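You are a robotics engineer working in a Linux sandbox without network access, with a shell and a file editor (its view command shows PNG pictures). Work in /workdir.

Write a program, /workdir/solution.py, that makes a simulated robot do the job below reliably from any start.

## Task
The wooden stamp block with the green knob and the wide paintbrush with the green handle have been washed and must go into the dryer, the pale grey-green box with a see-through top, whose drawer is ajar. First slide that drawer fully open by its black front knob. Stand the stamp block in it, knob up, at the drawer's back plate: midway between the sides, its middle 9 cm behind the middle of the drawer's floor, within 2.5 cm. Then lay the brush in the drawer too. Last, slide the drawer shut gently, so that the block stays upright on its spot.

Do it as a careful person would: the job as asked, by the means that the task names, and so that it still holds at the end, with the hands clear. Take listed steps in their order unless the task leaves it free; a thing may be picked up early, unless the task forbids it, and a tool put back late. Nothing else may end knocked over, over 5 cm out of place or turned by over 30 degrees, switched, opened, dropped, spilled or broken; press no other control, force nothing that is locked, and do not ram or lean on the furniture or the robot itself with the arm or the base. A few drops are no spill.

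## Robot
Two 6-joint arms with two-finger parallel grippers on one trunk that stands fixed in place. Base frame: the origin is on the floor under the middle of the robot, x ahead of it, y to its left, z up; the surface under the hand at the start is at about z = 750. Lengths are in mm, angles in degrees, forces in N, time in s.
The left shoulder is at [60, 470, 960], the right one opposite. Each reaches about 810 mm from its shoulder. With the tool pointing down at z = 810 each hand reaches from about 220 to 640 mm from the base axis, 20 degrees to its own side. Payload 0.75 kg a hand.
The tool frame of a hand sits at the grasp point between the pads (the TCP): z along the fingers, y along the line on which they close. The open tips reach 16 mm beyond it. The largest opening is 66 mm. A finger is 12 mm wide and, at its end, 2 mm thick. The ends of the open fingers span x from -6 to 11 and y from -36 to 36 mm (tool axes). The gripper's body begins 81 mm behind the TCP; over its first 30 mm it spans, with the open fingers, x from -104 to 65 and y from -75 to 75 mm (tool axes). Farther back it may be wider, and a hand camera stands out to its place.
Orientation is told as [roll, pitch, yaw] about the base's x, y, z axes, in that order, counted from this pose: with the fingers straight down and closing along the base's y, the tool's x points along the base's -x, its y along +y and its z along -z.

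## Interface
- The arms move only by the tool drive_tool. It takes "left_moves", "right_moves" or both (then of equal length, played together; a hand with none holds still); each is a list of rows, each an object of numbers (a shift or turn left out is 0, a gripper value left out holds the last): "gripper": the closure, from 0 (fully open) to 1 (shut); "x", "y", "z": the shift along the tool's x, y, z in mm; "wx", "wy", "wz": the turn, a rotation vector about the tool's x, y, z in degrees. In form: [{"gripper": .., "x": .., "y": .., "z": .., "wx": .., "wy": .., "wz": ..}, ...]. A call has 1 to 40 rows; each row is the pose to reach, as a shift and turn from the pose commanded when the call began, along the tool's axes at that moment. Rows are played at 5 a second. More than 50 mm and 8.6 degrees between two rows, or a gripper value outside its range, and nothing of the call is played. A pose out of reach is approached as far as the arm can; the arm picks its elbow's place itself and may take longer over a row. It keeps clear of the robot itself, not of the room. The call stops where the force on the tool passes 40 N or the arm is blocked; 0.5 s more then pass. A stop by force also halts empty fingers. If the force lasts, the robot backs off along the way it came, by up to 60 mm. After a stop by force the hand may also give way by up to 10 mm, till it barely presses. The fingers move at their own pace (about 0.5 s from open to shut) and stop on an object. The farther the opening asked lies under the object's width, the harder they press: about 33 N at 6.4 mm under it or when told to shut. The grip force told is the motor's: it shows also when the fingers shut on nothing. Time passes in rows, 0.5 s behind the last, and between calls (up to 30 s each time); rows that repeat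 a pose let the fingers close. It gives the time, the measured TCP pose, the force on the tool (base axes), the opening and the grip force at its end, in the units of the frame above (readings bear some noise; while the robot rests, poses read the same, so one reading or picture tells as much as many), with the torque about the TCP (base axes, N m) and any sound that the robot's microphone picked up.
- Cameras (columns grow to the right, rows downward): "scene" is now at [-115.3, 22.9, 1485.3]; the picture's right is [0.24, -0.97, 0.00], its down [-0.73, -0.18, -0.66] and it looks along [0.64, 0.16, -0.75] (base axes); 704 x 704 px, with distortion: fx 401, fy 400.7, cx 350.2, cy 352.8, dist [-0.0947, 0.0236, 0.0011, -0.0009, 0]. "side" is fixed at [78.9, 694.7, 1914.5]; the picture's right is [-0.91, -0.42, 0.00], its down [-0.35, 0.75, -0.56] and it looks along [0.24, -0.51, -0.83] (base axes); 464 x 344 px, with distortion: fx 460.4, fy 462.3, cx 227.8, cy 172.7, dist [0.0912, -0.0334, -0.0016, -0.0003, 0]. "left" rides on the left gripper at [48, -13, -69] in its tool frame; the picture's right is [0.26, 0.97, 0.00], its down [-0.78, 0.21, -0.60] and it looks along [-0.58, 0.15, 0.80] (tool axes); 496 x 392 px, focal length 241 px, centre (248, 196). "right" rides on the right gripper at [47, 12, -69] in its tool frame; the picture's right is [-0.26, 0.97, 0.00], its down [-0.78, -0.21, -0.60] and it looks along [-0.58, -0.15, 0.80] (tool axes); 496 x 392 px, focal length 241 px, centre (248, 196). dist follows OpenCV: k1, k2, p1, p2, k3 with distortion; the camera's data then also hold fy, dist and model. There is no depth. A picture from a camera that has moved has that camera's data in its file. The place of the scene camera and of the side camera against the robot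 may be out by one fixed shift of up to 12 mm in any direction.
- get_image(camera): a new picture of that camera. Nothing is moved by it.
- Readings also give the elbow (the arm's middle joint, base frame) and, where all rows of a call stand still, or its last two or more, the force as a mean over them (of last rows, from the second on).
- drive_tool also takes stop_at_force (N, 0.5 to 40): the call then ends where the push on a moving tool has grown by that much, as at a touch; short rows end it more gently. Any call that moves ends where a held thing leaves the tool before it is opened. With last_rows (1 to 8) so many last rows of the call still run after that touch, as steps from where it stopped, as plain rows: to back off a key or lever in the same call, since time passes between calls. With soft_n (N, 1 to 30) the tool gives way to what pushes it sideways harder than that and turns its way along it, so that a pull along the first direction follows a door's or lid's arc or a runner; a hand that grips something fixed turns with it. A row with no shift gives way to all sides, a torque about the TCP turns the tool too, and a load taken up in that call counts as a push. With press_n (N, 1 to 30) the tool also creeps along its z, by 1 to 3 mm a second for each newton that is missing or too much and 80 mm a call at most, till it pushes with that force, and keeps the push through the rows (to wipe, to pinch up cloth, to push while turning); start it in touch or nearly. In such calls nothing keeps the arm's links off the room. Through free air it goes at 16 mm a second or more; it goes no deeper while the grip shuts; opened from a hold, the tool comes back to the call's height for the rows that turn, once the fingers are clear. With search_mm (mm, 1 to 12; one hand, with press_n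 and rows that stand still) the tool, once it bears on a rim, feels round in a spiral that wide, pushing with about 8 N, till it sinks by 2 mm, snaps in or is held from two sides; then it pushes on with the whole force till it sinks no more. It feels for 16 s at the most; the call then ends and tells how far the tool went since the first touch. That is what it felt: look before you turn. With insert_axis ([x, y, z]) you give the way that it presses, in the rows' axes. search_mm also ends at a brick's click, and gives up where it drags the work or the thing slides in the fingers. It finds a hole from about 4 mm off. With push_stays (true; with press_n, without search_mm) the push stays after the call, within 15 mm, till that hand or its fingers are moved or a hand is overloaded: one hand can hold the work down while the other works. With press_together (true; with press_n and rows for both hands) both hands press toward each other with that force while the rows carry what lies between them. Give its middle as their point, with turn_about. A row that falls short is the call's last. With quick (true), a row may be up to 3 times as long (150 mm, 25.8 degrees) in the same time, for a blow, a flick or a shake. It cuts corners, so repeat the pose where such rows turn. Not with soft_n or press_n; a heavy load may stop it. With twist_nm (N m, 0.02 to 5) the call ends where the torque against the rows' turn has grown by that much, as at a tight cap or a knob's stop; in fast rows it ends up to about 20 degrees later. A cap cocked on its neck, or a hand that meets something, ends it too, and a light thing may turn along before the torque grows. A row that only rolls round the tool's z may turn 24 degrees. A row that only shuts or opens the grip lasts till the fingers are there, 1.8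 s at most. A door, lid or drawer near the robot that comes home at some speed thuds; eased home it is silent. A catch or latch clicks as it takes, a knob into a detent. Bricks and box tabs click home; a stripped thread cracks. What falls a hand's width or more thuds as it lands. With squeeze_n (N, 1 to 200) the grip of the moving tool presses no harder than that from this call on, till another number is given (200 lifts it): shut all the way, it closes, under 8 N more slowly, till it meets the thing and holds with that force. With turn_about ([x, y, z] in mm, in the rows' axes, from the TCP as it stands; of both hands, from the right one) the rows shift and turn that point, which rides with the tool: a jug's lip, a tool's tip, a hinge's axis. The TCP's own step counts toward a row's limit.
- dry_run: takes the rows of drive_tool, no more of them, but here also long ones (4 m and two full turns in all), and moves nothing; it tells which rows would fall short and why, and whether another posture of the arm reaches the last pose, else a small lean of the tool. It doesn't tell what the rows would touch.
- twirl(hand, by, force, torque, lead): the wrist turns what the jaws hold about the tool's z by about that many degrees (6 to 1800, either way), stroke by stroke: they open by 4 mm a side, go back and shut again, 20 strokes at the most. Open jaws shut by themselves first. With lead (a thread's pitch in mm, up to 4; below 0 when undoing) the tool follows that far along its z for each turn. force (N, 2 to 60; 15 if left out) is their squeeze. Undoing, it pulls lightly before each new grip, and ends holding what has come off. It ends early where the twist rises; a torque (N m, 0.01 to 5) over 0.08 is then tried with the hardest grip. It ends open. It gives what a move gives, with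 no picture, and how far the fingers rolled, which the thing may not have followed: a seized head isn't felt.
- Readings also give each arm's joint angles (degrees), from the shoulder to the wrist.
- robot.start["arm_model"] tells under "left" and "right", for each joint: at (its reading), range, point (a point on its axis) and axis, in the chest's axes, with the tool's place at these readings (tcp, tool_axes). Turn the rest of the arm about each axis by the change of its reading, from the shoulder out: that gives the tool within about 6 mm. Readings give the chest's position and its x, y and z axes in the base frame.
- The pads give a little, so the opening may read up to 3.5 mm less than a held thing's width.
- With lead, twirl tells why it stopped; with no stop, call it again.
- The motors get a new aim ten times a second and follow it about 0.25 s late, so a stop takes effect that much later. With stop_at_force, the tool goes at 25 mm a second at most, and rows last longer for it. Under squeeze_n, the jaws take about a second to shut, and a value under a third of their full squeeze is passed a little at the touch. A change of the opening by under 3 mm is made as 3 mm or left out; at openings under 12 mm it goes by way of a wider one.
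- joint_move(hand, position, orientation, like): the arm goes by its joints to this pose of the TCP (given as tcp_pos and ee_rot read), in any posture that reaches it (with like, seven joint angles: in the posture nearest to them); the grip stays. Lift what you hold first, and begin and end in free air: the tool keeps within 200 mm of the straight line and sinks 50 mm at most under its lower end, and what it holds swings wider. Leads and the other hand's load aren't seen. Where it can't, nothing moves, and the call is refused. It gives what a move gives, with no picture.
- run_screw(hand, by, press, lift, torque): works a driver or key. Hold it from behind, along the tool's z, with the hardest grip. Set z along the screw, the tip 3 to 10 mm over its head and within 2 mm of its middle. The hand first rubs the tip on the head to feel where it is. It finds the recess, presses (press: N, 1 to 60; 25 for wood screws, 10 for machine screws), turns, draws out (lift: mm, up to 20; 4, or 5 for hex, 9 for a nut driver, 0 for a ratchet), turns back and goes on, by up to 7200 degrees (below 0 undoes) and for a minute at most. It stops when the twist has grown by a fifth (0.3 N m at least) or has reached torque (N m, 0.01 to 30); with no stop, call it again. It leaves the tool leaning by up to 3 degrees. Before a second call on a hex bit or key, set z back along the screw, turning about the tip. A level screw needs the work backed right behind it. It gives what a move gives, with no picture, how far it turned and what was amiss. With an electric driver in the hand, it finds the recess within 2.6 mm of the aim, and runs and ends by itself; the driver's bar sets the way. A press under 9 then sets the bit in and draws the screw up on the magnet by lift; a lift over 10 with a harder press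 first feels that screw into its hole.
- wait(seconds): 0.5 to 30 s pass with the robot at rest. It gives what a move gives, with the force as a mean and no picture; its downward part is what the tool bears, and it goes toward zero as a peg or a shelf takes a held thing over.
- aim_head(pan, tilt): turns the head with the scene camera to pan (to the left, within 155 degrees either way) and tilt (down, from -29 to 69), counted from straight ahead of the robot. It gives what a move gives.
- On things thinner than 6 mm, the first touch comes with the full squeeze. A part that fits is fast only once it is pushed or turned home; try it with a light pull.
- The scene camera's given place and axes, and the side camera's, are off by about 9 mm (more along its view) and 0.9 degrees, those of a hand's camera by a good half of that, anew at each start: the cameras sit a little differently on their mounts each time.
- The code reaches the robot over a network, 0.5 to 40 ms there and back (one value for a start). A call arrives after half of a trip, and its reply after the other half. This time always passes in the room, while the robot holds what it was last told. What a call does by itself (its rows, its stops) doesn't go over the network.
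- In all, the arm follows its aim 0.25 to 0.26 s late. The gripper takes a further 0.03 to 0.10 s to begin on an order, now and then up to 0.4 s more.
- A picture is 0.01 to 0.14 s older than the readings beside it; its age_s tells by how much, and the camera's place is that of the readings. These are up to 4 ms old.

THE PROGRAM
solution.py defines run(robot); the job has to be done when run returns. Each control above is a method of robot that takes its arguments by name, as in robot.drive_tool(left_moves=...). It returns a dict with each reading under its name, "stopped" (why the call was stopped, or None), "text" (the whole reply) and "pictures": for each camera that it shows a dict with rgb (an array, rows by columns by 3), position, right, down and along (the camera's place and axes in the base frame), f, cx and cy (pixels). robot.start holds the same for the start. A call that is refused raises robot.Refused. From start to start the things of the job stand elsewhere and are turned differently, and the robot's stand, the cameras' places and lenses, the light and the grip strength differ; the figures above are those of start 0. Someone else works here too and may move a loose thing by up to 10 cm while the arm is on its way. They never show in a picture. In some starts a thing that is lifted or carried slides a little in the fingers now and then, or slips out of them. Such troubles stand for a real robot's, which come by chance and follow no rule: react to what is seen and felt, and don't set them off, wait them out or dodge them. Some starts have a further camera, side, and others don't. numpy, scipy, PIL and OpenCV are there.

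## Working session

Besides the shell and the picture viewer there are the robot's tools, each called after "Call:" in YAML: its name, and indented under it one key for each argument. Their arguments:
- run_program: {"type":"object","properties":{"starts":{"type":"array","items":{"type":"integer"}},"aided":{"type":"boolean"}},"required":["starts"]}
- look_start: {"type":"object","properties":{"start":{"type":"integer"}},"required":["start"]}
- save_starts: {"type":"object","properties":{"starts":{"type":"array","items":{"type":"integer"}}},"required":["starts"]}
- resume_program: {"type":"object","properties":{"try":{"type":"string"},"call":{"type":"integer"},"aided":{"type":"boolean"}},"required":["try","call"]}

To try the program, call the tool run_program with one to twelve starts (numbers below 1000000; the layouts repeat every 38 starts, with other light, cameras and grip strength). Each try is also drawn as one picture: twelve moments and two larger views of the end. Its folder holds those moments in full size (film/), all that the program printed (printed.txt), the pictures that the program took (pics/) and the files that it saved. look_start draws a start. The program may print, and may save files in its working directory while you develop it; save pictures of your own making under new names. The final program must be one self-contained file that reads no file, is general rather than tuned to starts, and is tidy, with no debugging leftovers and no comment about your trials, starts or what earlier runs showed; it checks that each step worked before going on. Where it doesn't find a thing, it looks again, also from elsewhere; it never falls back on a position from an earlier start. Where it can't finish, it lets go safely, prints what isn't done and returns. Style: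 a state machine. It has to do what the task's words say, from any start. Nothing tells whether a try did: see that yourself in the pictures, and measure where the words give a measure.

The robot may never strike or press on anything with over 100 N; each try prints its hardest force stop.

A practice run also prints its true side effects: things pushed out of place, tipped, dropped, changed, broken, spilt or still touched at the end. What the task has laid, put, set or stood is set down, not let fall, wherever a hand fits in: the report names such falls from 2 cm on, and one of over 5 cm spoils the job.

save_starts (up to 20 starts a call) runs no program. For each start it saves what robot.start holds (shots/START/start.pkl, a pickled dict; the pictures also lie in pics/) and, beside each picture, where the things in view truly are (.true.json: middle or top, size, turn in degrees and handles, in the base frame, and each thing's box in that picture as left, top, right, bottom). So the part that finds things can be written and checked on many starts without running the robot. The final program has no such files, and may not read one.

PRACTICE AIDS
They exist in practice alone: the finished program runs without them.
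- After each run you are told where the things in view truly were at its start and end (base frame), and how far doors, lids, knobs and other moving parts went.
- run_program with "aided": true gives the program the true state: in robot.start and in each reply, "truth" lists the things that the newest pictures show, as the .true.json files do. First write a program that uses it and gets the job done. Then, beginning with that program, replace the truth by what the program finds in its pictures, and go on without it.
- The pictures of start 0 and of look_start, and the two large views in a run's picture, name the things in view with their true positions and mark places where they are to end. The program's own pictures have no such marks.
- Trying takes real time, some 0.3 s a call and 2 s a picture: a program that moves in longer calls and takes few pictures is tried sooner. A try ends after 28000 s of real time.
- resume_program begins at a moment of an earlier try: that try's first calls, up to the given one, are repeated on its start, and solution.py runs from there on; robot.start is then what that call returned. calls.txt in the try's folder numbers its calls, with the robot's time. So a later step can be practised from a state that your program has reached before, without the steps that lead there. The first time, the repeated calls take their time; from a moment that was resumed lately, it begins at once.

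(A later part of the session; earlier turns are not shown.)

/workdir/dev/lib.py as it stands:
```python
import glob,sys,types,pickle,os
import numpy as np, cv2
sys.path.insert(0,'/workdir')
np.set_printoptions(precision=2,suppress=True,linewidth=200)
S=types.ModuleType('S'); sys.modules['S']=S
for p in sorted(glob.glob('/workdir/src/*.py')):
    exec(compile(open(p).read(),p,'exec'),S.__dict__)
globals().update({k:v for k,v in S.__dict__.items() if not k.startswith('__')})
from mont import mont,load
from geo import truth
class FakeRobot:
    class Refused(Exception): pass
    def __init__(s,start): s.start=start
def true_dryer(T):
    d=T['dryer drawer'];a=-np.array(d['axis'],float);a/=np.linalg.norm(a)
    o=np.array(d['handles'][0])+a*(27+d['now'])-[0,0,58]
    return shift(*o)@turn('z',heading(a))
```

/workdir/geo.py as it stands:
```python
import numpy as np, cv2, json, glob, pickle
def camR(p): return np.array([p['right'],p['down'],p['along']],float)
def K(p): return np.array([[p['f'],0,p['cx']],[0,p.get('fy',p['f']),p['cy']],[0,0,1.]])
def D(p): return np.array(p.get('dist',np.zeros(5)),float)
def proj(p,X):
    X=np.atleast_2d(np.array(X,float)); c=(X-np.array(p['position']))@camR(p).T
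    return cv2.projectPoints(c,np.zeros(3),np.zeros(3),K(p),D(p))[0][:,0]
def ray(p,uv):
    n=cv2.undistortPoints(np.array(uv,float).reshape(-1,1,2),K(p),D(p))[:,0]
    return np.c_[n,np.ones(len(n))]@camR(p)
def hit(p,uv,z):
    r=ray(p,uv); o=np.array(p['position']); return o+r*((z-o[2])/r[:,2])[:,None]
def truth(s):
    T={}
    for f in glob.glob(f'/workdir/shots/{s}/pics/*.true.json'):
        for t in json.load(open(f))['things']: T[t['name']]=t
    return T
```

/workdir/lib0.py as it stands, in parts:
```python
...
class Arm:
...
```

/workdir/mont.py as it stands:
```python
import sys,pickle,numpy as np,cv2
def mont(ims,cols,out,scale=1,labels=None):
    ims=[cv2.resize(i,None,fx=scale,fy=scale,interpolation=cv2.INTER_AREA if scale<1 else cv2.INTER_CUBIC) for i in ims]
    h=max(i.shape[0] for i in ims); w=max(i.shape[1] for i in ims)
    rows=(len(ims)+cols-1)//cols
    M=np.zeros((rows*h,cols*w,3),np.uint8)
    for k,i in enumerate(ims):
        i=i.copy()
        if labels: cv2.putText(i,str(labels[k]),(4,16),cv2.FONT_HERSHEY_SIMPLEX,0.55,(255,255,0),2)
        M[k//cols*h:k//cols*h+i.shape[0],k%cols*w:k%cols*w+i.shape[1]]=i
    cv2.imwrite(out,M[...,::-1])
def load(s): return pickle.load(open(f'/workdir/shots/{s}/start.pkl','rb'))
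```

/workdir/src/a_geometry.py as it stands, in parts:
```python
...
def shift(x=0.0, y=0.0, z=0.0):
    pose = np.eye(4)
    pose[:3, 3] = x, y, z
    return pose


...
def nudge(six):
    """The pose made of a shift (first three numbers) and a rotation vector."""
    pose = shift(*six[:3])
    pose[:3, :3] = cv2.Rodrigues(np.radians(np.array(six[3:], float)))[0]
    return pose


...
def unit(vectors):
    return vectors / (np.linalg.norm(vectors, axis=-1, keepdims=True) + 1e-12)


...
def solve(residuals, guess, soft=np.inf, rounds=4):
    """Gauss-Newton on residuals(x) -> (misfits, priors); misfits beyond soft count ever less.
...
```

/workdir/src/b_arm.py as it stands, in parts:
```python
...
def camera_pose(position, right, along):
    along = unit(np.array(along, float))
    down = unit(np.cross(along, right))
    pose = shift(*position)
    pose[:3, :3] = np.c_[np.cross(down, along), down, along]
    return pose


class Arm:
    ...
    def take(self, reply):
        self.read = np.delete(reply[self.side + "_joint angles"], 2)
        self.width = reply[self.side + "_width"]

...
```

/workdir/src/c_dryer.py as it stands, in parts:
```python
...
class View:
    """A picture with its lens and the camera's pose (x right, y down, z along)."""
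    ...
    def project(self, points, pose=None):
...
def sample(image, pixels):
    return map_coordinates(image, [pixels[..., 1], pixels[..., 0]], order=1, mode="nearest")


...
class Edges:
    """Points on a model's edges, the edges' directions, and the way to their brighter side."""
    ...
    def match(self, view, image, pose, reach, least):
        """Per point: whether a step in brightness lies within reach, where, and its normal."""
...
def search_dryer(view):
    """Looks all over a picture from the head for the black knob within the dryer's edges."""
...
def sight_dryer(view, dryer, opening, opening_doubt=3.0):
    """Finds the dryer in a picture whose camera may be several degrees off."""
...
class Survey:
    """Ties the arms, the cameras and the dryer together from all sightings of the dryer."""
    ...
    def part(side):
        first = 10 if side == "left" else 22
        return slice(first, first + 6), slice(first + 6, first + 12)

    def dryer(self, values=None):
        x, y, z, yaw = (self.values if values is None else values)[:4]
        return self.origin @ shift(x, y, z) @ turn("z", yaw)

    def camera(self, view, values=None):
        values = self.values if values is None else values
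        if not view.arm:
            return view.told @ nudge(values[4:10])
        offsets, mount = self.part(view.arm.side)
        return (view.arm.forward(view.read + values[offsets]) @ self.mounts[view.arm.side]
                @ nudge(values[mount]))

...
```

View /workdir/v/a.png

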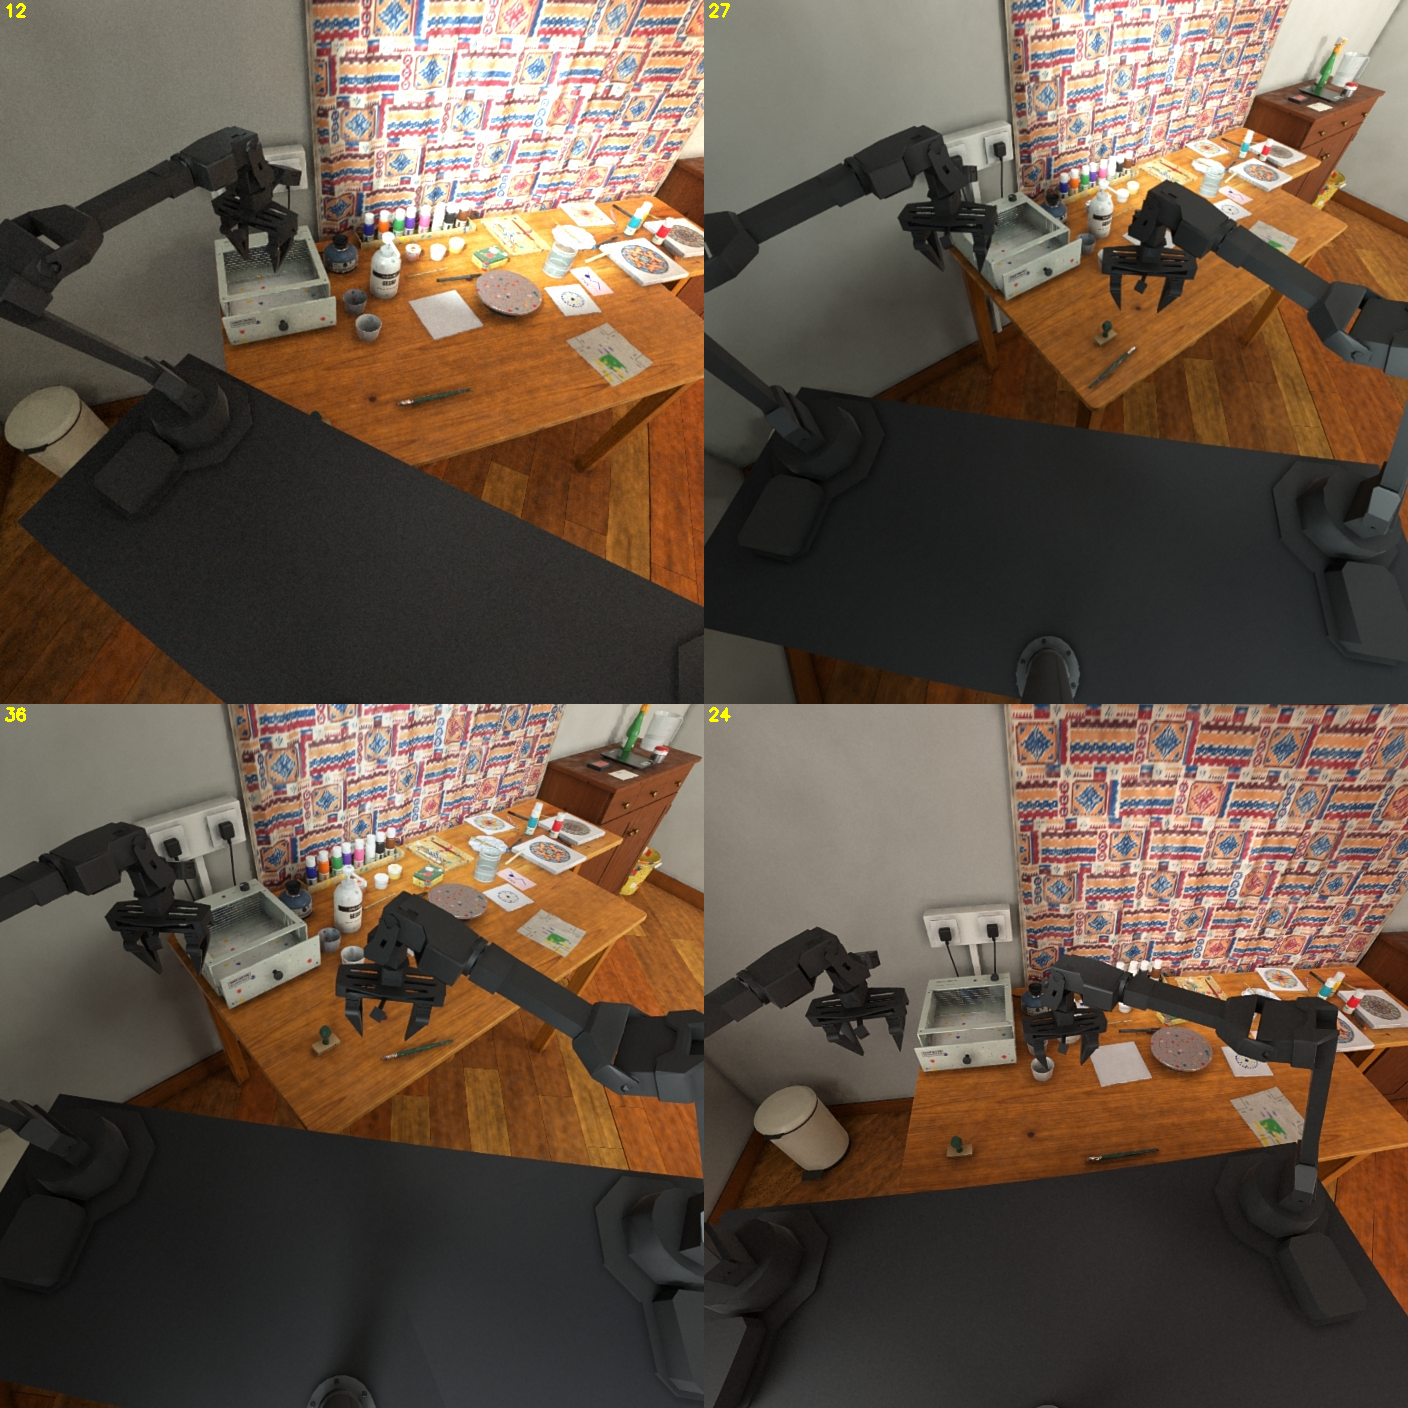

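```bash
cd /workdir && cat > dev/s1.py <<'EOF'
from lib import *
import time
out={}
for s in (0,6,16,36):
    st=load(s); L=pickle.load(open(f'/workdir/runs/004_start{s}/log.pkl','rb'))
    R=FakeRobot(st); arms={h:Arm(R,h) for h in('left','right')}
    sv=Survey(arms); D=true_dryer(truth(s))
    sv.add(search_dryer(View(st['pictures']['scene'])))
    seen=[]
    for e in L:
        a=arms[e['cam']]; a.take(e['state']); v=View(e['pic'],a); v.pose=sv.camera(v)
        t=time.time(); g=sight_dryer(v,sv.dryer(),50); t1=time.time()-t
        if g:
            t=time.time(); sv.add(g); seen.append(g)
            print(s,e['cam'],e['tag'],g.plate_hits,g.housing_hits,round(g.share,2),round(g.opening,1),'dryer err',gap(D,sv.dryer())[[0,1,2,5]],'off',a.offsets,'mount',sv.values[sv.part(a.side)[1]][:3],'%.1f %.1f'%(t1,time.time()-t))
        else: print(s,e['cam'],e['tag'],None)
    out[s]=sv.values
pickle.dump(out,open('/workdir/dev/sv.pkl','wb'))
EOF
cd dev && time python3 s1.py
```

```text
0 left c0 75 107 0.91 49.5 dryer err [-0.97 -7.76  0.3  -0.23] off [ 0.36 -0.01  0.11  2.43 -3.56  1.02] mount [ 0.48 -1.25 -0.06] 0.3 0.0
0 left c1 87 106 0.96 49.9 dryer err [ 0.38 -7.64  0.39 -0.31] off [ 0.3  -0.2   0.22  2.64 -3.58  0.78] mount [-0.3  -1.26  0.96] 0.3 0.0
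0 left c2 67 78 0.72 50.8 dryer err [ 1.33 -8.87  0.3  -0.43] off [ 0.18 -0.39  0.55  2.67 -3.82  0.54] mount [-2.29 -0.92  0.53] 0.3 0.1
0 left c3 74 65 0.75 51.4 dryer err [-1.91 -2.68 -0.43  0.07] off [ 0.76 -0.67  0.99  2.25 -4.02  1.95] mount [ 1.03 -1.2   0.05] 0.3 0.1
0 left c4 71 106 0.88 50.2 dryer err [ 0.77 -4.29 -0.45 -0.25] off [ 0.45 -0.43  0.57  2.38 -3.88  1.23] mount [ 1.91 -1.06  1.05] 0.2 0.1
0 left c5 72 73 0.78 47.4 dryer err [ 1.92 -6.83 -0.83 -0.38] off [ 0.3  -0.25  0.22  2.65 -3.6   0.8 ] mount [ 1.07 -2.03  2.44] 0.4 0.2
0 left c6 70 73 0.77 46.9 dryer err [ 2.1  -8.39 -0.96 -0.36] off [ 0.31 -0.41  0.29  2.76 -3.53  0.75] mount [-0.13 -2.34  4.  ] 0.5 0.2
0 left c7 75 83 0.79 51.0 dryer err [ 0.76 -6.53 -1.44 -0.29] off [ 0.36 -0.55  0.7   2.72 -3.76  0.99] mount [ 0.06 -2.    3.14] 0.4 0.2
0 left c8 73 108 0.9 50.1 dryer err [ 1.56 -7.18 -1.37 -0.31] off [ 0.36 -0.47  0.53  2.75 -3.71  0.93] mount [-0.34 -1.91  3.47] 0.5 0.2
0 left c9 84 100 0.92 48.3 dryer err [ 3.12 -7.68 -1.38 -0.43] off [ 0.27 -0.34  0.23  2.72 -3.58  0.75] mount [-0.52 -2.01  4.22] 0.3 0.2
0 left c10 67 99 0.83 48.9 dryer err [ 3.29 -7.82 -1.32 -0.44] off [ 0.26 -0.35  0.17  2.7  -3.55  0.69] mount [-0.45 -2.23  4.57] 0.3 0.2
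0 left c11 88 96 0.92 49.1 dryer err [ 4.37 -7.54 -1.2  -0.54] off [ 0.18 -0.44  0.18  2.68 -3.55  0.52] mount [-0.55 -2.09  5.53] 0.3 0.3
0 left c12 72 100 0.86 49.6 dryer err [ 4.57 -7.47 -1.18 -0.56] off [ 0.17 -0.42  0.17  2.67 -3.55  0.5 ] mount [-0.64 -2.1   5.67] 0.3 0.3
0 left c13 88 106 0.97 50.2 dryer err [ 4.7  -6.89 -1.18 -0.6 ] off [ 0.13 -0.39  0.16  2.69 -3.51  0.43] mount [-0.19 -1.72  5.52] 0.5 0.2
0 left c14 77 107 0.92 50.2 dryer err [ 4.96 -7.07 -1.15 -0.6 ] off [ 0.13 -0.41  0.17  2.68 -3.51  0.42] mount [-0.48 -1.6   5.6 ] 0.3 0.2
0 left c15 67 69 0.73 50.2 dryer err [ 5.41 -7.48 -1.02 -0.61] off [ 0.14 -0.41  0.13  2.7  -3.5   0.42] mount [-0.69 -1.42  5.98] 0.3 0.2
0 left c16 78 74 0.82 50.0 dryer err [ 4.33 -5.53 -0.61 -0.59] off [ 0.14 -0.48  0.24  2.65 -3.56  0.51] mount [ 0.39 -1.45  4.71] 0.3 0.2
0 left c17 72 93 0.87 50.5 dryer err [ 5.49 -6.57 -0.66 -0.66] off [ 0.09 -0.3  -0.    2.65 -3.49  0.39] mount [ 0.21 -1.36  5.04] 0.2 0.3
0 left c18 68 96 0.82 47.3 dryer err [ 5.52 -6.3  -0.52 -0.69] off [ 0.05 -0.35 -0.03  2.65 -3.43  0.3 ] mount [ 0.55 -1.64  5.36] 0.3 0.3
0 left c19 72 74 0.78 51.0 dryer err [ 5.13 -5.48 -0.21 -0.67] off [ 0.07 -0.35 -0.04  2.65 -3.41  0.35] mount [ 1.05 -1.53  4.71] 0.3 0.3
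0 left c20 74 103 0.88 50.5 dryer err [ 5.41 -5.83 -0.21 -0.69] off [ 0.06 -0.3  -0.08  2.65 -3.41  0.33] mount [ 0.88 -1.35  4.74] 0.2 0.3
0 left c21 69 72 0.76 51.2 dryer err [ 5.9  -5.94 -0.14 -0.72] off [ 0.04 -0.31 -0.11  2.66 -3.39  0.28] mount [ 0.91 -1.15  5.13] 0.3 0.3
0 right c0 84 76 0.86 49.2 dryer err [ 7.02 -3.82 -0.12 -0.56] off [ 0.49 -0.42  0.56 -3.58  0.04 -3.61] mount [-0.06 -0.48 -2.65] 0.5 0.5
0 right c1 83 78 0.87 47.9 dryer err [ 6.67 -4.47 -0.19 -0.63] off [ 0.55 -0.27  0.66 -3.81 -0.25 -3.36] mount [-0.07 -0.4  -3.79] 0.4 0.5
0 right c2 77 67 0.77 49.5 dryer err [ 6.74 -4.39 -0.26 -0.61] off [ 0.57 -0.28  0.67 -3.89 -0.23 -3.27] mount [ 0.45 -0.42 -4.29] 0.4 0.5
0 right c3 84 88 0.92 47.7 dryer err [ 6.72 -4.68  0.04 -0.6 ] off [ 0.57 -0.14  0.34 -3.78  0.25 -3.43] mount [-0.33 -0.98 -3.84] 0.3 0.5
0 right c4 85 86 0.92 49.6 dryer err [ 6.59 -4.98  0.04 -0.61] off [ 0.52 -0.07  0.19 -3.7   0.31 -3.53] mount [-0.26 -1.18 -4.72] 0.4 0.6
0 right c5 66 95 0.8 48.7 dryer err [ 6.27 -5.74  0.03 -0.66] off [ 0.58 -0.03  0.13 -3.77  0.38 -3.35] mount [-0.25 -1.52 -5.43] 0.5 0.6
0 right c6 80 89 0.91 47.6 dryer err [ 6.01 -6.23  0.21 -0.72] off [ 0.53  0.06 -0.08 -3.71  0.56 -3.38] mount [ 0.04 -2.26 -6.01] 0.3 0.7
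0 right c7 83 66 0.8 49.0 dryer err [ 6.07 -6.12  0.17 -0.7 ] off [ 0.48  0.1  -0.12 -3.69  0.54 -3.44] mount [ 0.23 -2.25 -6.42] 0.5 0.7
6 left c0 56 73 0.64 48.3 dryer err [ 3.58 -2.39 -0.27 -0.41] off [-0.18  0.59 -0.58  0.41 -0.52  2.84] mount [-1.61 -0.48  0.72] 0.4 0.0
6 left c1 58 99 0.78 49.5 dryer err [ 5.01 -1.8  -0.27 -0.39] off [-0.09  0.4  -0.54  0.29 -0.13  2.94] mount [-2.64 -0.97  0.6 ] 0.5 0.0
6 left c2 68 90 0.79 49.1 dryer err [ 4.72 -2.77 -0.33 -0.48] off [-0.23  0.47 -0.44  0.05 -0.22  2.91] mount [-3.74 -1.58 -1.43] 0.5 0.1
6 left c3 73 46 0.64 49.9 dryer err [ 0.45  1.26 -0.31 -0.24] off [-0.05 -0.02  0.17  0.01 -0.16  3.37] mount [-3.26 -2.46 -3.13] 0.4 0.1
6 left c4 57 77 0.67 50.4 dryer err [ 0.68  1.3  -0.28 -0.25] off [-0.05 -0.12  0.15  0.01 -0.03  3.32] mount [-3.36 -2.82 -2.87] 0.4 0.1
6 left c5 64 61 0.67 48.3 dryer err [ 0.12  0.3  -0.02 -0.13] off [ 0.07  0.15 -0.17 -0.09  0.09  3.62] mount [-3.65 -3.42 -3.79] 0.4 0.1
6 left c6 67 58 0.67 48.4 dryer err [-0.07 -0.09  0.05 -0.11] off [ 0.08  0.13 -0.24 -0.1   0.16  3.66] mount [-3.91 -3.92 -3.49] 0.3 0.1
6 left c7 65 63 0.64 50.0 dryer err [-0.22 -0.07 -0.01 -0.1 ] off [ 0.1   0.14 -0.17 -0.11  0.08  3.72] mount [-4.09 -3.63 -3.78] 0.4 0.2
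6 left c8 56 99 0.78 49.3 dryer err [-0.12 -0.05  0.04 -0.1 ] off [ 0.09  0.11 -0.16 -0.12  0.11  3.69] mount [-4.18 -3.66 -3.72] 0.5 0.2
6 left c9 56 99 0.78 49.1 dryer err [-0.46  0.31  0.36 -0.1 ] off [ 0.08  0.01 -0.13 -0.12  0.17  3.7 ] mount [-4.23 -4.05 -3.46] 0.5 0.2
6 left c10 54 76 0.65 49.4 dryer err [-0.39  0.37  0.46 -0.12] off [ 0.07 -0.01 -0.16 -0.12  0.2   3.67] mount [-4.27 -4.26 -3.27] 0.5 0.2
6 left c11 65 100 0.82 49.5 dryer err [-0.55  0.83  0.79 -0.15] off [ 0.03 -0.13 -0.1  -0.12  0.24  3.61] mount [-4.23 -4.5  -3.09] 0.5 0.3
6 left c12 68 108 0.88 49.4 dryer err [-0.52  0.68  0.8  -0.14] off [ 0.04 -0.11 -0.1  -0.12  0.23  3.63] mount [-4.37 -4.48 -3.19] 0.3 0.3
6 left c13 75 103 0.89 50.2 dryer err [-0.56  0.4   0.75 -0.13] off [ 0.05 -0.07 -0.17 -0.13  0.25  3.64] mount [-4.36 -4.68 -3.33] 0.5 0.3
6 left c14 64 110 0.87 49.8 dryer err [-0.47  0.02  0.81 -0.13] off [ 0.05 -0.06 -0.21 -0.13  0.3   3.62] mount [-4.57 -4.78 -3.45] 0.4 0.3
6 left c15 68 49 0.63 49.1 dryer err [-0.62  0.14  0.84 -0.13] off [ 0.04 -0.09 -0.19 -0.13  0.3   3.61] mount [-4.61 -4.86 -3.54] 0.4 0.3
6 left c16 69 55 0.67 49.2 dryer err [-0.77  0.39  0.88 -0.13] off [ 0.04 -0.11 -0.15 -0.13  0.29  3.63] mount [-4.53 -4.82 -3.65] 0.5 0.4
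6 left c17 58 60 0.66 49.6 dryer err [-0.87  0.43  0.97 -0.13] off [ 0.04 -0.12 -0.14 -0.13  0.29  3.63] mount [-4.52 -4.77 -3.75] 0.4 0.4
6 left c18 58 83 0.7 49.4 dryer err [-0.79  0.29  1.05 -0.14] off [ 0.03 -0.12 -0.23 -0.13  0.37  3.6 ] mount [-4.53 -5.1  -3.5 ] 0.5 0.4
6 left c19 76 54 0.7 49.4 dryer err [-0.69  0.31  1.08 -0.14] off [ 0.03 -0.1  -0.25 -0.12  0.38  3.59] mount [-4.44 -5.05 -3.52] 0.4 0.5
6 left c20 56 71 0.64 49.9 dryer err [-0.69  0.25  1.09 -0.14] off [ 0.03 -0.09 -0.25 -0.13  0.37  3.6 ] mount [-4.48 -4.98 -3.55] 0.4 0.4
6 left c21 77 52 0.69 49.9 dryer err [-0.84  0.42  1.13 -0.12] off [ 0.04 -0.1  -0.23 -0.13  0.36  3.63] mount [-4.38 -4.95 -3.63] 0.4 0.5
6 right c0 83 72 0.83 48.5 dryer err [-2.24 -1.44  1.23 -0.4 ] off [-0.82  0.22  0.58  0.91 -0.54 -0.42] mount [-2.66  0.12  1.69] 0.2 0.5
6 right c1 85 98 0.92 48.4 dryer err [-1.41  0.04  1.35 -0.27] off [-0.58  0.35  0.05  0.78 -0.07 -0.13] mount [-4.01 -0.22  2.55] 0.5 0.5
6 right c2 75 69 0.77 47.7 dryer err [-1.54 -0.15  1.4  -0.29] off [-0.66  0.35  0.    0.81 -0.04 -0.26] mount [-4.37 -0.56  3.11] 0.5 0.6
6 right c3 70 57 0.68 47.5 dryer err [-1.15  0.9   1.46 -0.24] off [-0.93  0.39 -0.08  0.78 -0.13 -0.76] mount [-4.21 -2.02  1.49] 0.3 0.5
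6 right c4 88 85 0.93 47.8 dryer err [-1.55  0.15  1.61 -0.32] off [-0.92  0.37 -0.09  0.78 -0.09 -0.73] mount [-5.09 -2.4   1.92] 0.3 0.6
6 right c5 81 89 0.91 49.3 dryer err [-1.48  0.24  1.76 -0.32] off [-0.8   0.22 -0.08  0.82  0.09 -0.7 ] mount [-5.38 -2.77  3.54] 0.2 0.5
6 right c6 86 68 0.83 49.9 dryer err [-1.78 -0.38  1.79 -0.37] off [-0.76  0.14 -0.01  0.91  0.15 -0.67] mount [-5.38 -2.85  3.63] 0.3 0.6
6 right c7 79 91 0.91 49.2 dryer err [-1.61 -0.15  1.85 -0.33] off [-0.77  0.12 -0.05  0.87  0.21 -0.62] mount [-5.06 -2.93  3.84] 0.3 0.6
16 left c0 67 106 0.86 48.7 dryer err [-3.65 -3.98  0.16 -0.06] off [-0.17  0.12  0.31  1.39 -1.36  1.25] mount [ 0.6  -0.26  1.17] 0.2 0.0
16 left c1 85 109 0.97 49.6 dryer err [-2.38 -3.64  0.23 -0.08] off [-0.14 -0.01  0.41  1.35 -1.26  1.31] mount [-0.5  -0.43  2.04] 0.3 0.1
16 left c2 64 77 0.7 47.7 dryer err [-1.99 -2.13  0.34  0.01] off [ 0.01  0.01  0.16  1.33 -1.1   1.48] mount [ 1.12 -0.02  3.86] 0.4 0.1
16 left c3 61 107 0.84 49.8 dryer err [-0.25 -2.84  0.34 -0.22] off [-0.2   0.01  0.02  1.38 -1.03  1.04] mount [ 1.43 -0.09  4.45] 0.3 0.1
16 left c4 66 71 0.68 48.3 dryer err [-0.45 -4.56  0.39 -0.12] off [-0.12  0.25 -0.33  1.34 -0.88  1.23] mount [ 0.81 -0.74  4.23] 0.4 0.1
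16 left c5 61 71 0.71 47.3 dryer err [-0.61 -5.    0.33 -0.14] off [-0.16  0.32 -0.39  1.38 -0.88  1.14] mount [ 0.68 -1.07  3.96] 0.4 0.1
16 left c6 67 74 0.7 49.1 dryer err [ 0.93 -6.82  0.18 -0.15] off [-0.14  0.56 -0.49  1.33 -1.01  1.19] mount [-0.46  0.3   4.21] 0.2 0.2
16 left c7 68 109 0.88 49.2 dryer err [ 1.07 -6.75  0.14 -0.18] off [-0.16  0.5  -0.41  1.34 -1.04  1.17] mount [-0.75  0.2   4.07] 0.4 0.2
16 left c8 68 107 0.88 48.5 dryer err [ 0.75 -6.08  0.6  -0.24] off [-0.24  0.37 -0.39  1.35 -0.93  1.06] mount [-0.65 -0.53  4.14] 0.5 0.2
16 left c9 62 102 0.82 48.7 dryer err [ 0.76 -5.94  0.64 -0.25] off [-0.25  0.35 -0.35  1.36 -0.95  1.04] mount [-0.55 -0.51  4.13] 0.5 0.2
16 left c10 88 107 0.98 49.3 dryer err [ 1.32 -6.07  0.76 -0.31] off [-0.29  0.34 -0.39  1.36 -0.94  0.96] mount [-0.69 -0.51  4.41] 0.3 0.3
16 left c11 71 106 0.88 49.7 dryer err [ 1.32 -6.22  0.78 -0.3 ] off [-0.28  0.35 -0.4   1.36 -0.94  0.97] mount [-0.83 -0.55  4.34] 0.5 0.2
16 left c12 88 105 0.96 50.1 dryer err [ 1.27 -5.92  0.85 -0.31] off [-0.29  0.33 -0.38  1.39 -0.92  0.94] mount [-0.73 -0.4   4.26] 0.6 0.2
16 left c13 71 108 0.9 49.7 dryer err [ 1.32 -6.05  0.75 -0.31] off [-0.3   0.33 -0.37  1.41 -0.95  0.94] mount [-0.88 -0.35  4.15] 0.5 0.3
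16 left c14 62 64 0.68 49.8 dryer err [ 1.19 -5.81  0.83 -0.31] off [-0.3   0.27 -0.33  1.4  -0.95  0.93] mount [-0.82 -0.43  4.17] 0.5 0.3
16 left c15 69 86 0.83 50.3 dryer err [ 0.69 -4.92  0.89 -0.33] off [-0.32  0.15 -0.27  1.43 -0.88  0.87] mount [-0.24 -0.95  4.24] 0.3 0.3
16 left c16 64 105 0.84 49.1 dryer err [ 0.39 -4.24  0.94 -0.32] off [-0.31  0.06 -0.15  1.41 -0.92  0.89] mount [ 0.13 -0.96  4.3 ] 0.4 0.3
16 left c17 66 69 0.73 50.1 dryer err [ 0.31 -4.22  0.97 -0.31] off [-0.31  0.02 -0.12  1.41 -0.93  0.91] mount [ 0.09 -1.    4.37] 0.2 0.3
16 left c18 66 99 0.82 50.2 dryer err [ 0.12 -3.81  0.98 -0.32] off [-0.32 -0.03 -0.11  1.42 -0.9   0.88] mount [ 0.39 -1.2   4.39] 0.2 0.4
16 left c19 63 67 0.7 49.8 dryer err [ 0.18 -3.74  1.09 -0.32] off [-0.32 -0.08 -0.08  1.41 -0.9   0.87] mount [ 0.37 -1.16  4.57] 0.2 0.4
16 left c20 58 65 0.62 48.3 dryer err [ 0.38 -4.14  1.01 -0.33] off [-0.33 -0.07 -0.09  1.41 -0.89  0.85] mount [ 0.1  -1.15  4.79] 0.3 0.4
16 left c21 67 67 0.68 50.0 dryer err [ 0.44 -4.02  1.08 -0.35] off [-0.34 -0.1  -0.07  1.41 -0.9   0.83] mount [ 0.15 -1.11  4.84] 0.3 0.4
16 right c0 83 85 0.9 48.7 dryer err [-1.1  -6.46  1.26 -0.59] off [-0.24  0.54 -0.23  0.4  -1.98 -0.3 ] mount [-0.65 -0.14  2.45] 0.5 0.5
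16 right c1 86 95 0.9 48.8 dryer err [-0.6  -5.67  1.29 -0.49] off [-0.38  0.44 -0.31  0.59 -1.49 -0.6 ] mount [0.46 0.07 4.3 ] 0.4 0.5
16 right c2 73 89 0.87 47.6 dryer err [-0.71 -5.84  1.34 -0.51] off [-0.42  0.41 -0.34  0.63 -1.44 -0.65] mount [ 0.23 -0.18  4.74] 0.4 0.5
16 right c3 75 72 0.79 47.7 dryer err [-0.91 -6.36  1.44 -0.54] off [-0.22  0.3  -0.21  0.72 -1.46 -0.47] mount [-0.85  0.58  6.69] 0.3 0.6
16 right c4 83 89 0.92 48.3 dryer err [-0.87 -6.31  1.74 -0.53] off [-0.26  0.31 -0.42  0.89 -1.15 -0.64] mount [-0.99  0.08  7.23] 0.3 0.6
16 right c5 84 95 0.96 49.6 dryer err [-0.5  -5.76  1.87 -0.47] off [-0.27  0.12 -0.36  0.96 -1.03 -0.8 ] mount [-0.84 -0.8   8.24] 0.5 0.6
16 right c6 84 89 0.93 49.8 dryer err [-0.3  -5.44  1.87 -0.43] off [-0.33  0.13 -0.43  0.99 -1.   -0.89] mount [-0.55 -1.14  8.07] 0.3 0.7
16 right c7 88 100 0.94 49.6 dryer err [-0.24 -5.36  1.9  -0.42] off [-0.32  0.17 -0.51  0.96 -0.95 -0.85] mount [-0.45 -1.2   7.95] 0.5 0.7
36 left c0 71 110 0.9 49.9 dryer err [-10.47  -2.23  -0.51  -0.77] off [ 0.03 -0.04  0.1   1.4   1.48  0.83] mount [-0.1   0.04 -1.1 ] 0.3 0.0
36 left c1 87 105 0.96 49.7 dryer err [-9.65 -0.73 -0.38 -0.7 ] off [ 0.13  0.14 -0.42  1.31  1.77  1.06] mount [0.51 0.31 0.46] 0.4 0.1
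36 left c2 65 105 0.85 50.3 dryer err [-8.62 -2.1  -0.31 -0.81] off [ 0.05  0.18 -0.68  1.35  1.93  0.81] mount [0.81 0.27 1.5 ] 0.3 0.1
36 left c3 87 94 0.97 50.2 dryer err [-8.79 -2.24 -0.36 -0.79] off [ 0.08  0.26 -0.78  1.3   1.96  0.83] mount [1.04 0.37 1.36] 0.4 0.1
36 left c4 67 107 0.87 50.4 dryer err [-8.61 -2.01 -0.4  -0.8 ] off [ 0.07  0.26 -0.73  1.32  1.91  0.84] mount [1.12 0.5  1.23] 0.4 0.1
36 left c5 68 105 0.86 49.1 dryer err [-8.93 -2.05 -0.26 -0.82] off [ 0.02  0.31 -0.85  1.33  1.99  0.77] mount [ 1.33 -0.11  0.97] 0.4 0.1
36 left c6 57 91 0.74 49.6 dryer err [-8.71 -2.02 -0.3  -0.84] off [ 0.01  0.3  -0.8   1.36  1.91  0.74] mount [1.51 0.11 1.05] 0.5 0.2
36 left c7 79 96 0.88 48.8 dryer err [-8.65 -2.34 -0.02 -0.9 ] off [-0.06  0.35 -0.98  1.36  2.05  0.59] mount [ 1.7  -0.57  1.04] 0.3 0.2
36 left c8 88 109 0.98 49.6 dryer err [-8.94 -2.76 -0.04 -0.89] off [-0.05  0.45 -1.07  1.37  2.07  0.62] mount [ 1.65 -0.66  0.84] 0.5 0.2
36 left c9 88 107 0.98 50.5 dryer err [-9.2  -2.53 -0.05 -0.87] off [-0.05  0.51 -1.09  1.39  2.06  0.63] mount [ 1.83 -0.45  0.34] 0.5 0.2
36 left c10 81 105 0.93 50.1 dryer err [-9.1  -3.15 -0.01 -0.9 ] off [-0.06  0.51 -1.12  1.37  2.05  0.56] mount [ 1.64 -0.53  0.28] 0.6 0.3
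36 left c11 68 90 0.87 50.5 dryer err [-8.91 -2.53 -0.06 -0.92] off [-0.09  0.42 -1.02  1.36  2.02  0.53] mount [ 1.92 -0.63  0.32] 0.3 0.3
36 left c12 57 87 0.72 47.9 dryer err [-9.43 -2.04  0.23 -0.89] off [-0.09  0.41 -1.06  1.38  2.09  0.55] mount [ 2.33 -1.07  0.14] 0.6 0.4
36 left c13 72 82 0.78 51.2 dryer err [-9.58 -3.51  0.15 -0.93] off [-0.13  0.38 -1.21  1.35  2.24  0.43] mount [ 1.47 -2.18  0.45] 0.3 0.4
36 left c14 78 107 0.92 50.3 dryer err [-9.75 -3.16  0.18 -0.9 ] off [-0.1   0.39 -1.15  1.35  2.17  0.5 ] mount [ 1.53 -1.87  0.15] 0.3 0.4
36 left c15 61 87 0.81 50.3 dryer err [-10.12  -2.96   0.18  -0.85] off [-0.05  0.43 -1.1   1.35  2.14  0.63] mount [ 1.29 -1.53 -0.21] 0.5 0.4
36 left c16 84 95 0.96 49.7 dryer err [-9.77 -3.29  0.09 -0.87] off [-0.06  0.46 -1.15  1.33  2.14  0.59] mount [ 1.3  -1.38  0.01] 0.5 0.4
36 left c17 61 84 0.72 50.2 dryer err [-9.62 -2.49  0.32 -0.86] off [-0.05  0.4  -1.1   1.32  2.11  0.61] mount [ 1.81 -1.24 -0.09] 0.3 0.4
36 left c18 68 110 0.89 50.0 dryer err [-9.64 -2.46  0.33 -0.86] off [-0.05  0.4  -1.09  1.32  2.11  0.62] mount [ 1.82 -1.22 -0.11] 0.5 0.4
36 left c19 57 40 0.68 51.6 dryer err [-9.08 -1.53  0.23 -0.87] off [-0.06  0.34 -1.02  1.3   2.09  0.6 ] mount [ 2.56 -1.06  0.24] 0.3 0.5
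36 left c20 71 70 0.88 50.3 dryer err [-9.18 -1.71  0.22 -0.85] off [-0.03  0.36 -1.03  1.29  2.09  0.65] mount [ 2.34 -1.01  0.29] 0.3 0.5
36 left c21 73 72 0.72 49.3 dryer err [-9.34 -1.85  0.27 -0.82] off [-0.    0.35 -1.04  1.26  2.12  0.71] mount [ 2.13 -1.03  0.38] 0.4 0.4
36 right c0 88 89 0.95 47.1 dryer err [-6.37  0.04  0.51 -0.54] off [-0.3  -0.03  0.13  2.2  -1.11 -0.96] mount [-0.65 -0.85 -2.71] 0.3 0.5
36 right c1 66 95 0.8 47.1 dryer err [-4.71  0.99  0.65 -0.31] off [-0.65  0.11 -0.47  2.23  0.15 -1.31] mount [-0.19 -1.37  1.23] 0.2 0.5
36 right c2 85 103 0.94 47.1 dryer err [-3.59  1.53  0.6  -0.16] off [-0.6   0.04 -0.39  2.21  0.02 -1.25] mount [ 0.67 -1.33  1.47] 0.3 0.5
36 right c3 63 74 0.68 47.4 dryer err [-2.99  1.97  0.72 -0.13] off [-0.63 -0.04 -0.21  2.26 -0.03 -1.38] mount [ 0.49 -1.03  3.01] 0.2 0.5
36 right c4 88 104 0.96 47.3 dryer err [-1.81  2.61  0.74  0.01] off [-0.57 -0.18  0.04  2.3  -0.2  -1.38] mount [ 0.96 -0.6   4.4 ] 0.3 0.6
36 right c5 82 107 0.94 47.7 dryer err [-2.34  2.27  0.7  -0.04] off [-0.56 -0.19  0.02  2.27 -0.14 -1.3 ] mount [ 1.25 -0.81  3.54] 0.5 0.6
36 right c6 81 93 0.87 48.0 dryer err [-1.84  2.55  0.71  0.02] off [-0.57 -0.2   0.07  2.28 -0.18 -1.32] mount [ 1.64 -0.58  3.73] 0.3 0.6
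36 right c7 87 100 0.94 47.7 dryer err [-1.75  2.61  0.69  0.03] off [-0.57 -0.2   0.1   2.28 -0.21 -1.34] mount [ 1.81 -0.44  3.72] 0.4 0.6
real	1m42.465s
user	1m42.216s
sys	0m0.240s
```

```bash
cd /workdir/dev && cat > s2.py <<'EOF'
from lib import *
ims=[];lab=[]
for s in (0,6,16,36):
    L=pickle.load(open(f'/workdir/runs/004_start{s}/log.pkl','rb'))
    for h in('left','right'):
        P=[e['pic'] for e in L if e['cam']==h][:6]
        m=np.max([p['rgb'] for p in P],0); ims.append(m); lab.append(f"{s}{h} f{P[0]['f']:.0f} {m.shape[1]}")
mont(ims,4,'/workdir/v/a.png',0.8,lab)
print(sorted(set((load(s)['pictures'][h]['rgb'].shape,round(load(s)['pictures'][h]['f'])) for s in range(38) for h in('left','right'))))
EOF
python3 s2.py
```

```text
[((392, 496, 3), 241)]
```

View /workdir/v/a.png

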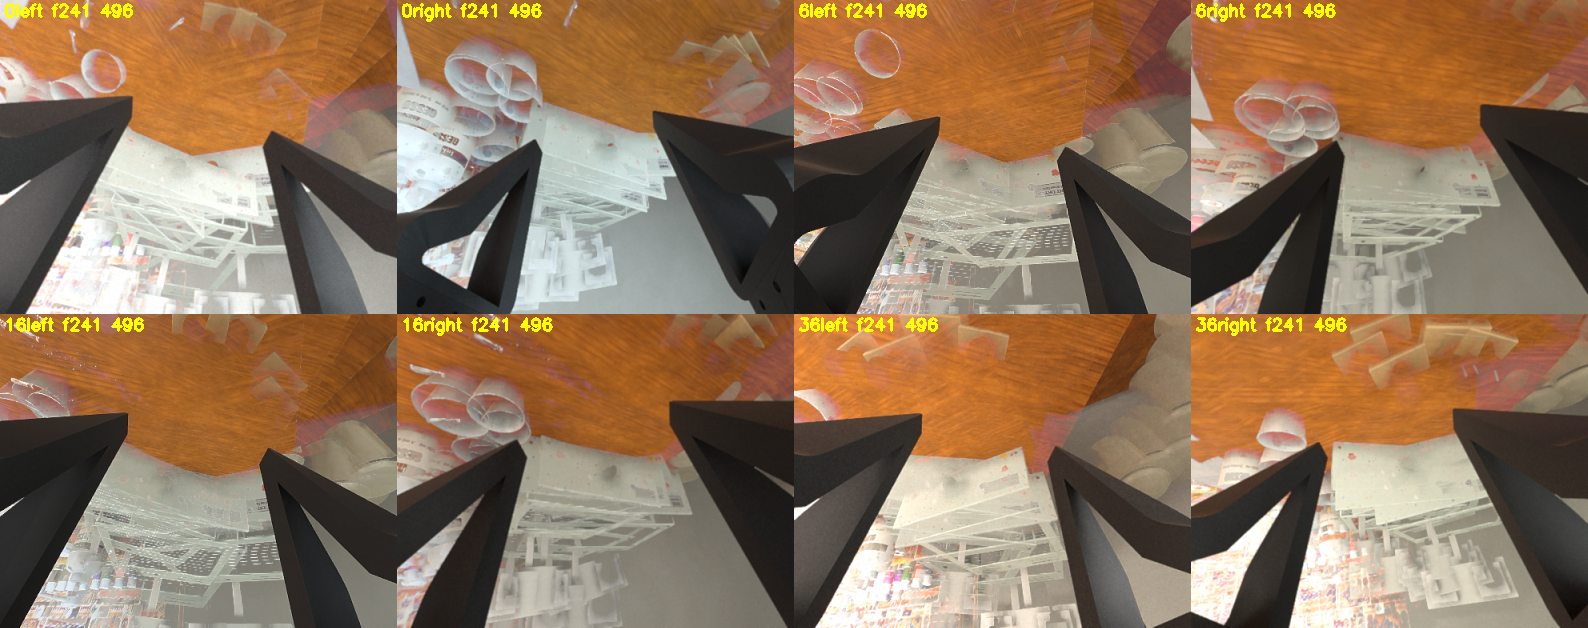

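```bash
cd /workdir/dev && cat > s3.py <<'EOF'
from lib import *
SV=pickle.load(open('sv.pkl','rb'))
C=[]
for s in (0,6,16,36):
    L=pickle.load(open(f'/workdir/runs/004_start{s}/log.pkl','rb'))
    for h in('left','right'):
        P=[e['pic'] for e in L if e['cam']==h]
        p=dict(P[0]); p['rgb']=np.max([q['rgb'] for q in P],0)
        v=View(p); C.append(dict(s=s,h=h,v=v,im=v.smooth.max(2),ba=SV[s][Survey.part(h)[1]],m=camera_pose(*HAND_CAMERAS[h])))
G0=dict(xa=-2,sa=.21,yin=0,xb=8,sb=.24,t0=2,st=.38,zt=16); SD=dict(xa=5,sa=.1,yin=.01,xb=5,sb=.1,t0=1,st=.1,zt=.01)
def edges(g,w=65.9):
    lines=[]
    for sd in(1,-1):
        y=sd*(w/2+g['yin'])
        A=lambda b:(g['xa']-g['sa']*b,y,g['zt']-b)
        B=lambda b:(g['xb']+g['sb']*b,y+sd*(g['t0']+g['st']*b),g['zt']-b)
        lines+=[(A(3),A(50),(-1,0,0),16),((g['xa']+2,y,g['zt']),(g['xb']-2,y,g['zt']),(0,0,1),6),(B(3),B(35),(0,sd,0),12)]
    return Edges.of(lines)
def coarse(c,g):
    E=edges(g);best=None
    for d in itertools.product(np.arange(-12,13,2),repeat=3):
        pose=c['m']@shift(*d)
        a=c['v'].project(E.points,pose); n=unit(c['v'].project(E.points+E.along,pose)-a)[:,::-1]*(-1,1)
        n*=np.sign((n*(c['v'].project(E.points+E.brighter,pose)-a)).sum(1))[:,None]
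        sc=np.log((sample(c['im'],a+4*n)+20)/(sample(c['im'],a-4*n)+20)).mean()
        if best is None or sc>best[0]: best=(sc,d)
    return np.r_[best[1],0,0,0.]
X=np.array([coarse(c,G0) for c in C]); g=dict(G0); keys=list(g)
for reach in (9,7,5,4,3,3):
    M=[edges(g).match(c['v'],c['im'],c['m']@nudge(x),reach,.1) for c,x in zip(C,X)]
    def res(z):
        gg=dict(zip(keys,z[:len(keys)])); XX=z[len(keys):].reshape(-1,6); E=edges(gg)
        r=[(((c['v'].project(E.points,c['m']@nudge(x))-m[1])*m[2]).sum(1))[m[0]] for c,x,m in zip(C,XX,M)]
        pr=[(z[:len(keys)]-[G0[k] for k in keys])/[SD[k] for k in keys]]+[(x-c['ba'])/[2,2,2,.4,.4,.4] for c,x in zip(C,XX)]
        return np.concatenate(r)/.5,np.concatenate(pr)
    z,r,_=solve(res,np.r_[[g[k] for k in keys],X.ravel()],reach/2,3)
    g=dict(zip(keys,z[:len(keys)]));X=z[len(keys):].reshape(-1,6)
    print(reach,len(r),np.sqrt(np.mean(r**2))*.5,{k:round(float(v),3) for k,v in g.items()})
ims=[]
for c,x in zip(C,X):
    print(c['s'],c['h'],x,'ba',c['ba'],'d',(x-c['ba'])[:3])
    im=cv2.resize(c['v'].rgb,None,fx=2,fy=2)
    for q in c['v'].project(edges(g).points,c['m']@nudge(x)): cv2.circle(im,tuple(np.round(q*2+.5).astype(int)),2,(0,255,0),-1)
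    ims.append(im)
mont(ims[:4],2,'/workdir/v/a.png',0.8)
EOF
python3 s3.py
```

```text
9 541 0.2586176942325271 {'xa': -0.783, 'sa': 0.169, 'yin': -0.001, 'xb': 9.792, 'sb': 0.267, 't0': -1.445, 'st': 0.226, 'zt': 16.0}
7 543 0.35357541862214165 {'xa': -0.881, 'sa': 0.169, 'yin': -0.0, 'xb': 9.602, 'sb': 0.271, 't0': -0.828, 'st': 0.231, 'zt': 16.0}
5 544 0.22881245810336961 {'xa': -0.877, 'sa': 0.17, 'yin': -0.001, 'xb': 9.638, 'sb': 0.267, 't0': -0.852, 'st': 0.238, 'zt': 16.0}
4 544 0.22742749461933706 {'xa': -0.871, 'sa': 0.17, 'yin': -0.001, 'xb': 9.661, 'sb': 0.268, 't0': -0.912, 'st': 0.238, 'zt': 16.0}
3 544 0.2212063830969074 {'xa': -0.853, 'sa': 0.17, 'yin': -0.001, 'xb': 9.701, 'sb': 0.267, 't0': -1.004, 'st': 0.238, 'zt': 16.0}
3 544 0.2243615049184436 {'xa': -0.851, 'sa': 0.17, 'yin': -0.001, 'xb': 9.698, 'sb': 0.267, 't0': -0.983, 'st': 0.238, 'zt': 16.0}
0 left [ 1.65  0.74  4.14 -0.02 -1.63 -0.43] ba [ 0.71 -1.06  4.98  0.05  0.11  0.06] d [ 0.95  1.8  -0.84]
0 right [ -2.83  -0.52 -11.74   0.71   1.38   0.49] ba [ 0.23 -2.25 -6.42 -0.46  0.1  -0.04] d [-3.06  1.73 -5.33]
6 left [-0.7  -3.62 -5.38  1.27 -2.   -0.87] ba [-3.79 -4.49 -3.78  0.25 -0.12 -0.17] d [ 3.09  0.88 -1.6 ]
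6 right [-9.04 -2.97  6.35  0.57  0.    0.57] ba [-5.06 -2.93  3.84  0.09  0.28  0.24] d [-3.98 -0.04  2.51]
16 left [ 2.79 -0.37  4.67  0.14 -1.24 -0.58] ba [-0.17 -0.87  4.37  0.1   0.02 -0.01] d [2.95 0.5  0.3 ]
16 right [-1.75  0.36 11.86 -0.89  1.44  0.33] ba [-0.45 -1.2   7.95 -0.46 -0.04 -0.05] d [-1.3   1.57  3.91]
36 left [ 3.83  0.87  0.17  0.15 -0.91 -0.12] ba [ 2.11 -0.76  0.32  0.11  0.23  0.12] d [ 1.71  1.63 -0.15]
36 right [-1.18  1.55  1.08 -0.4   1.24  0.41] ba [ 1.81 -0.44  3.72 -0.62 -0.33 -0.31] d [-2.99  1.99 -2.64]
```

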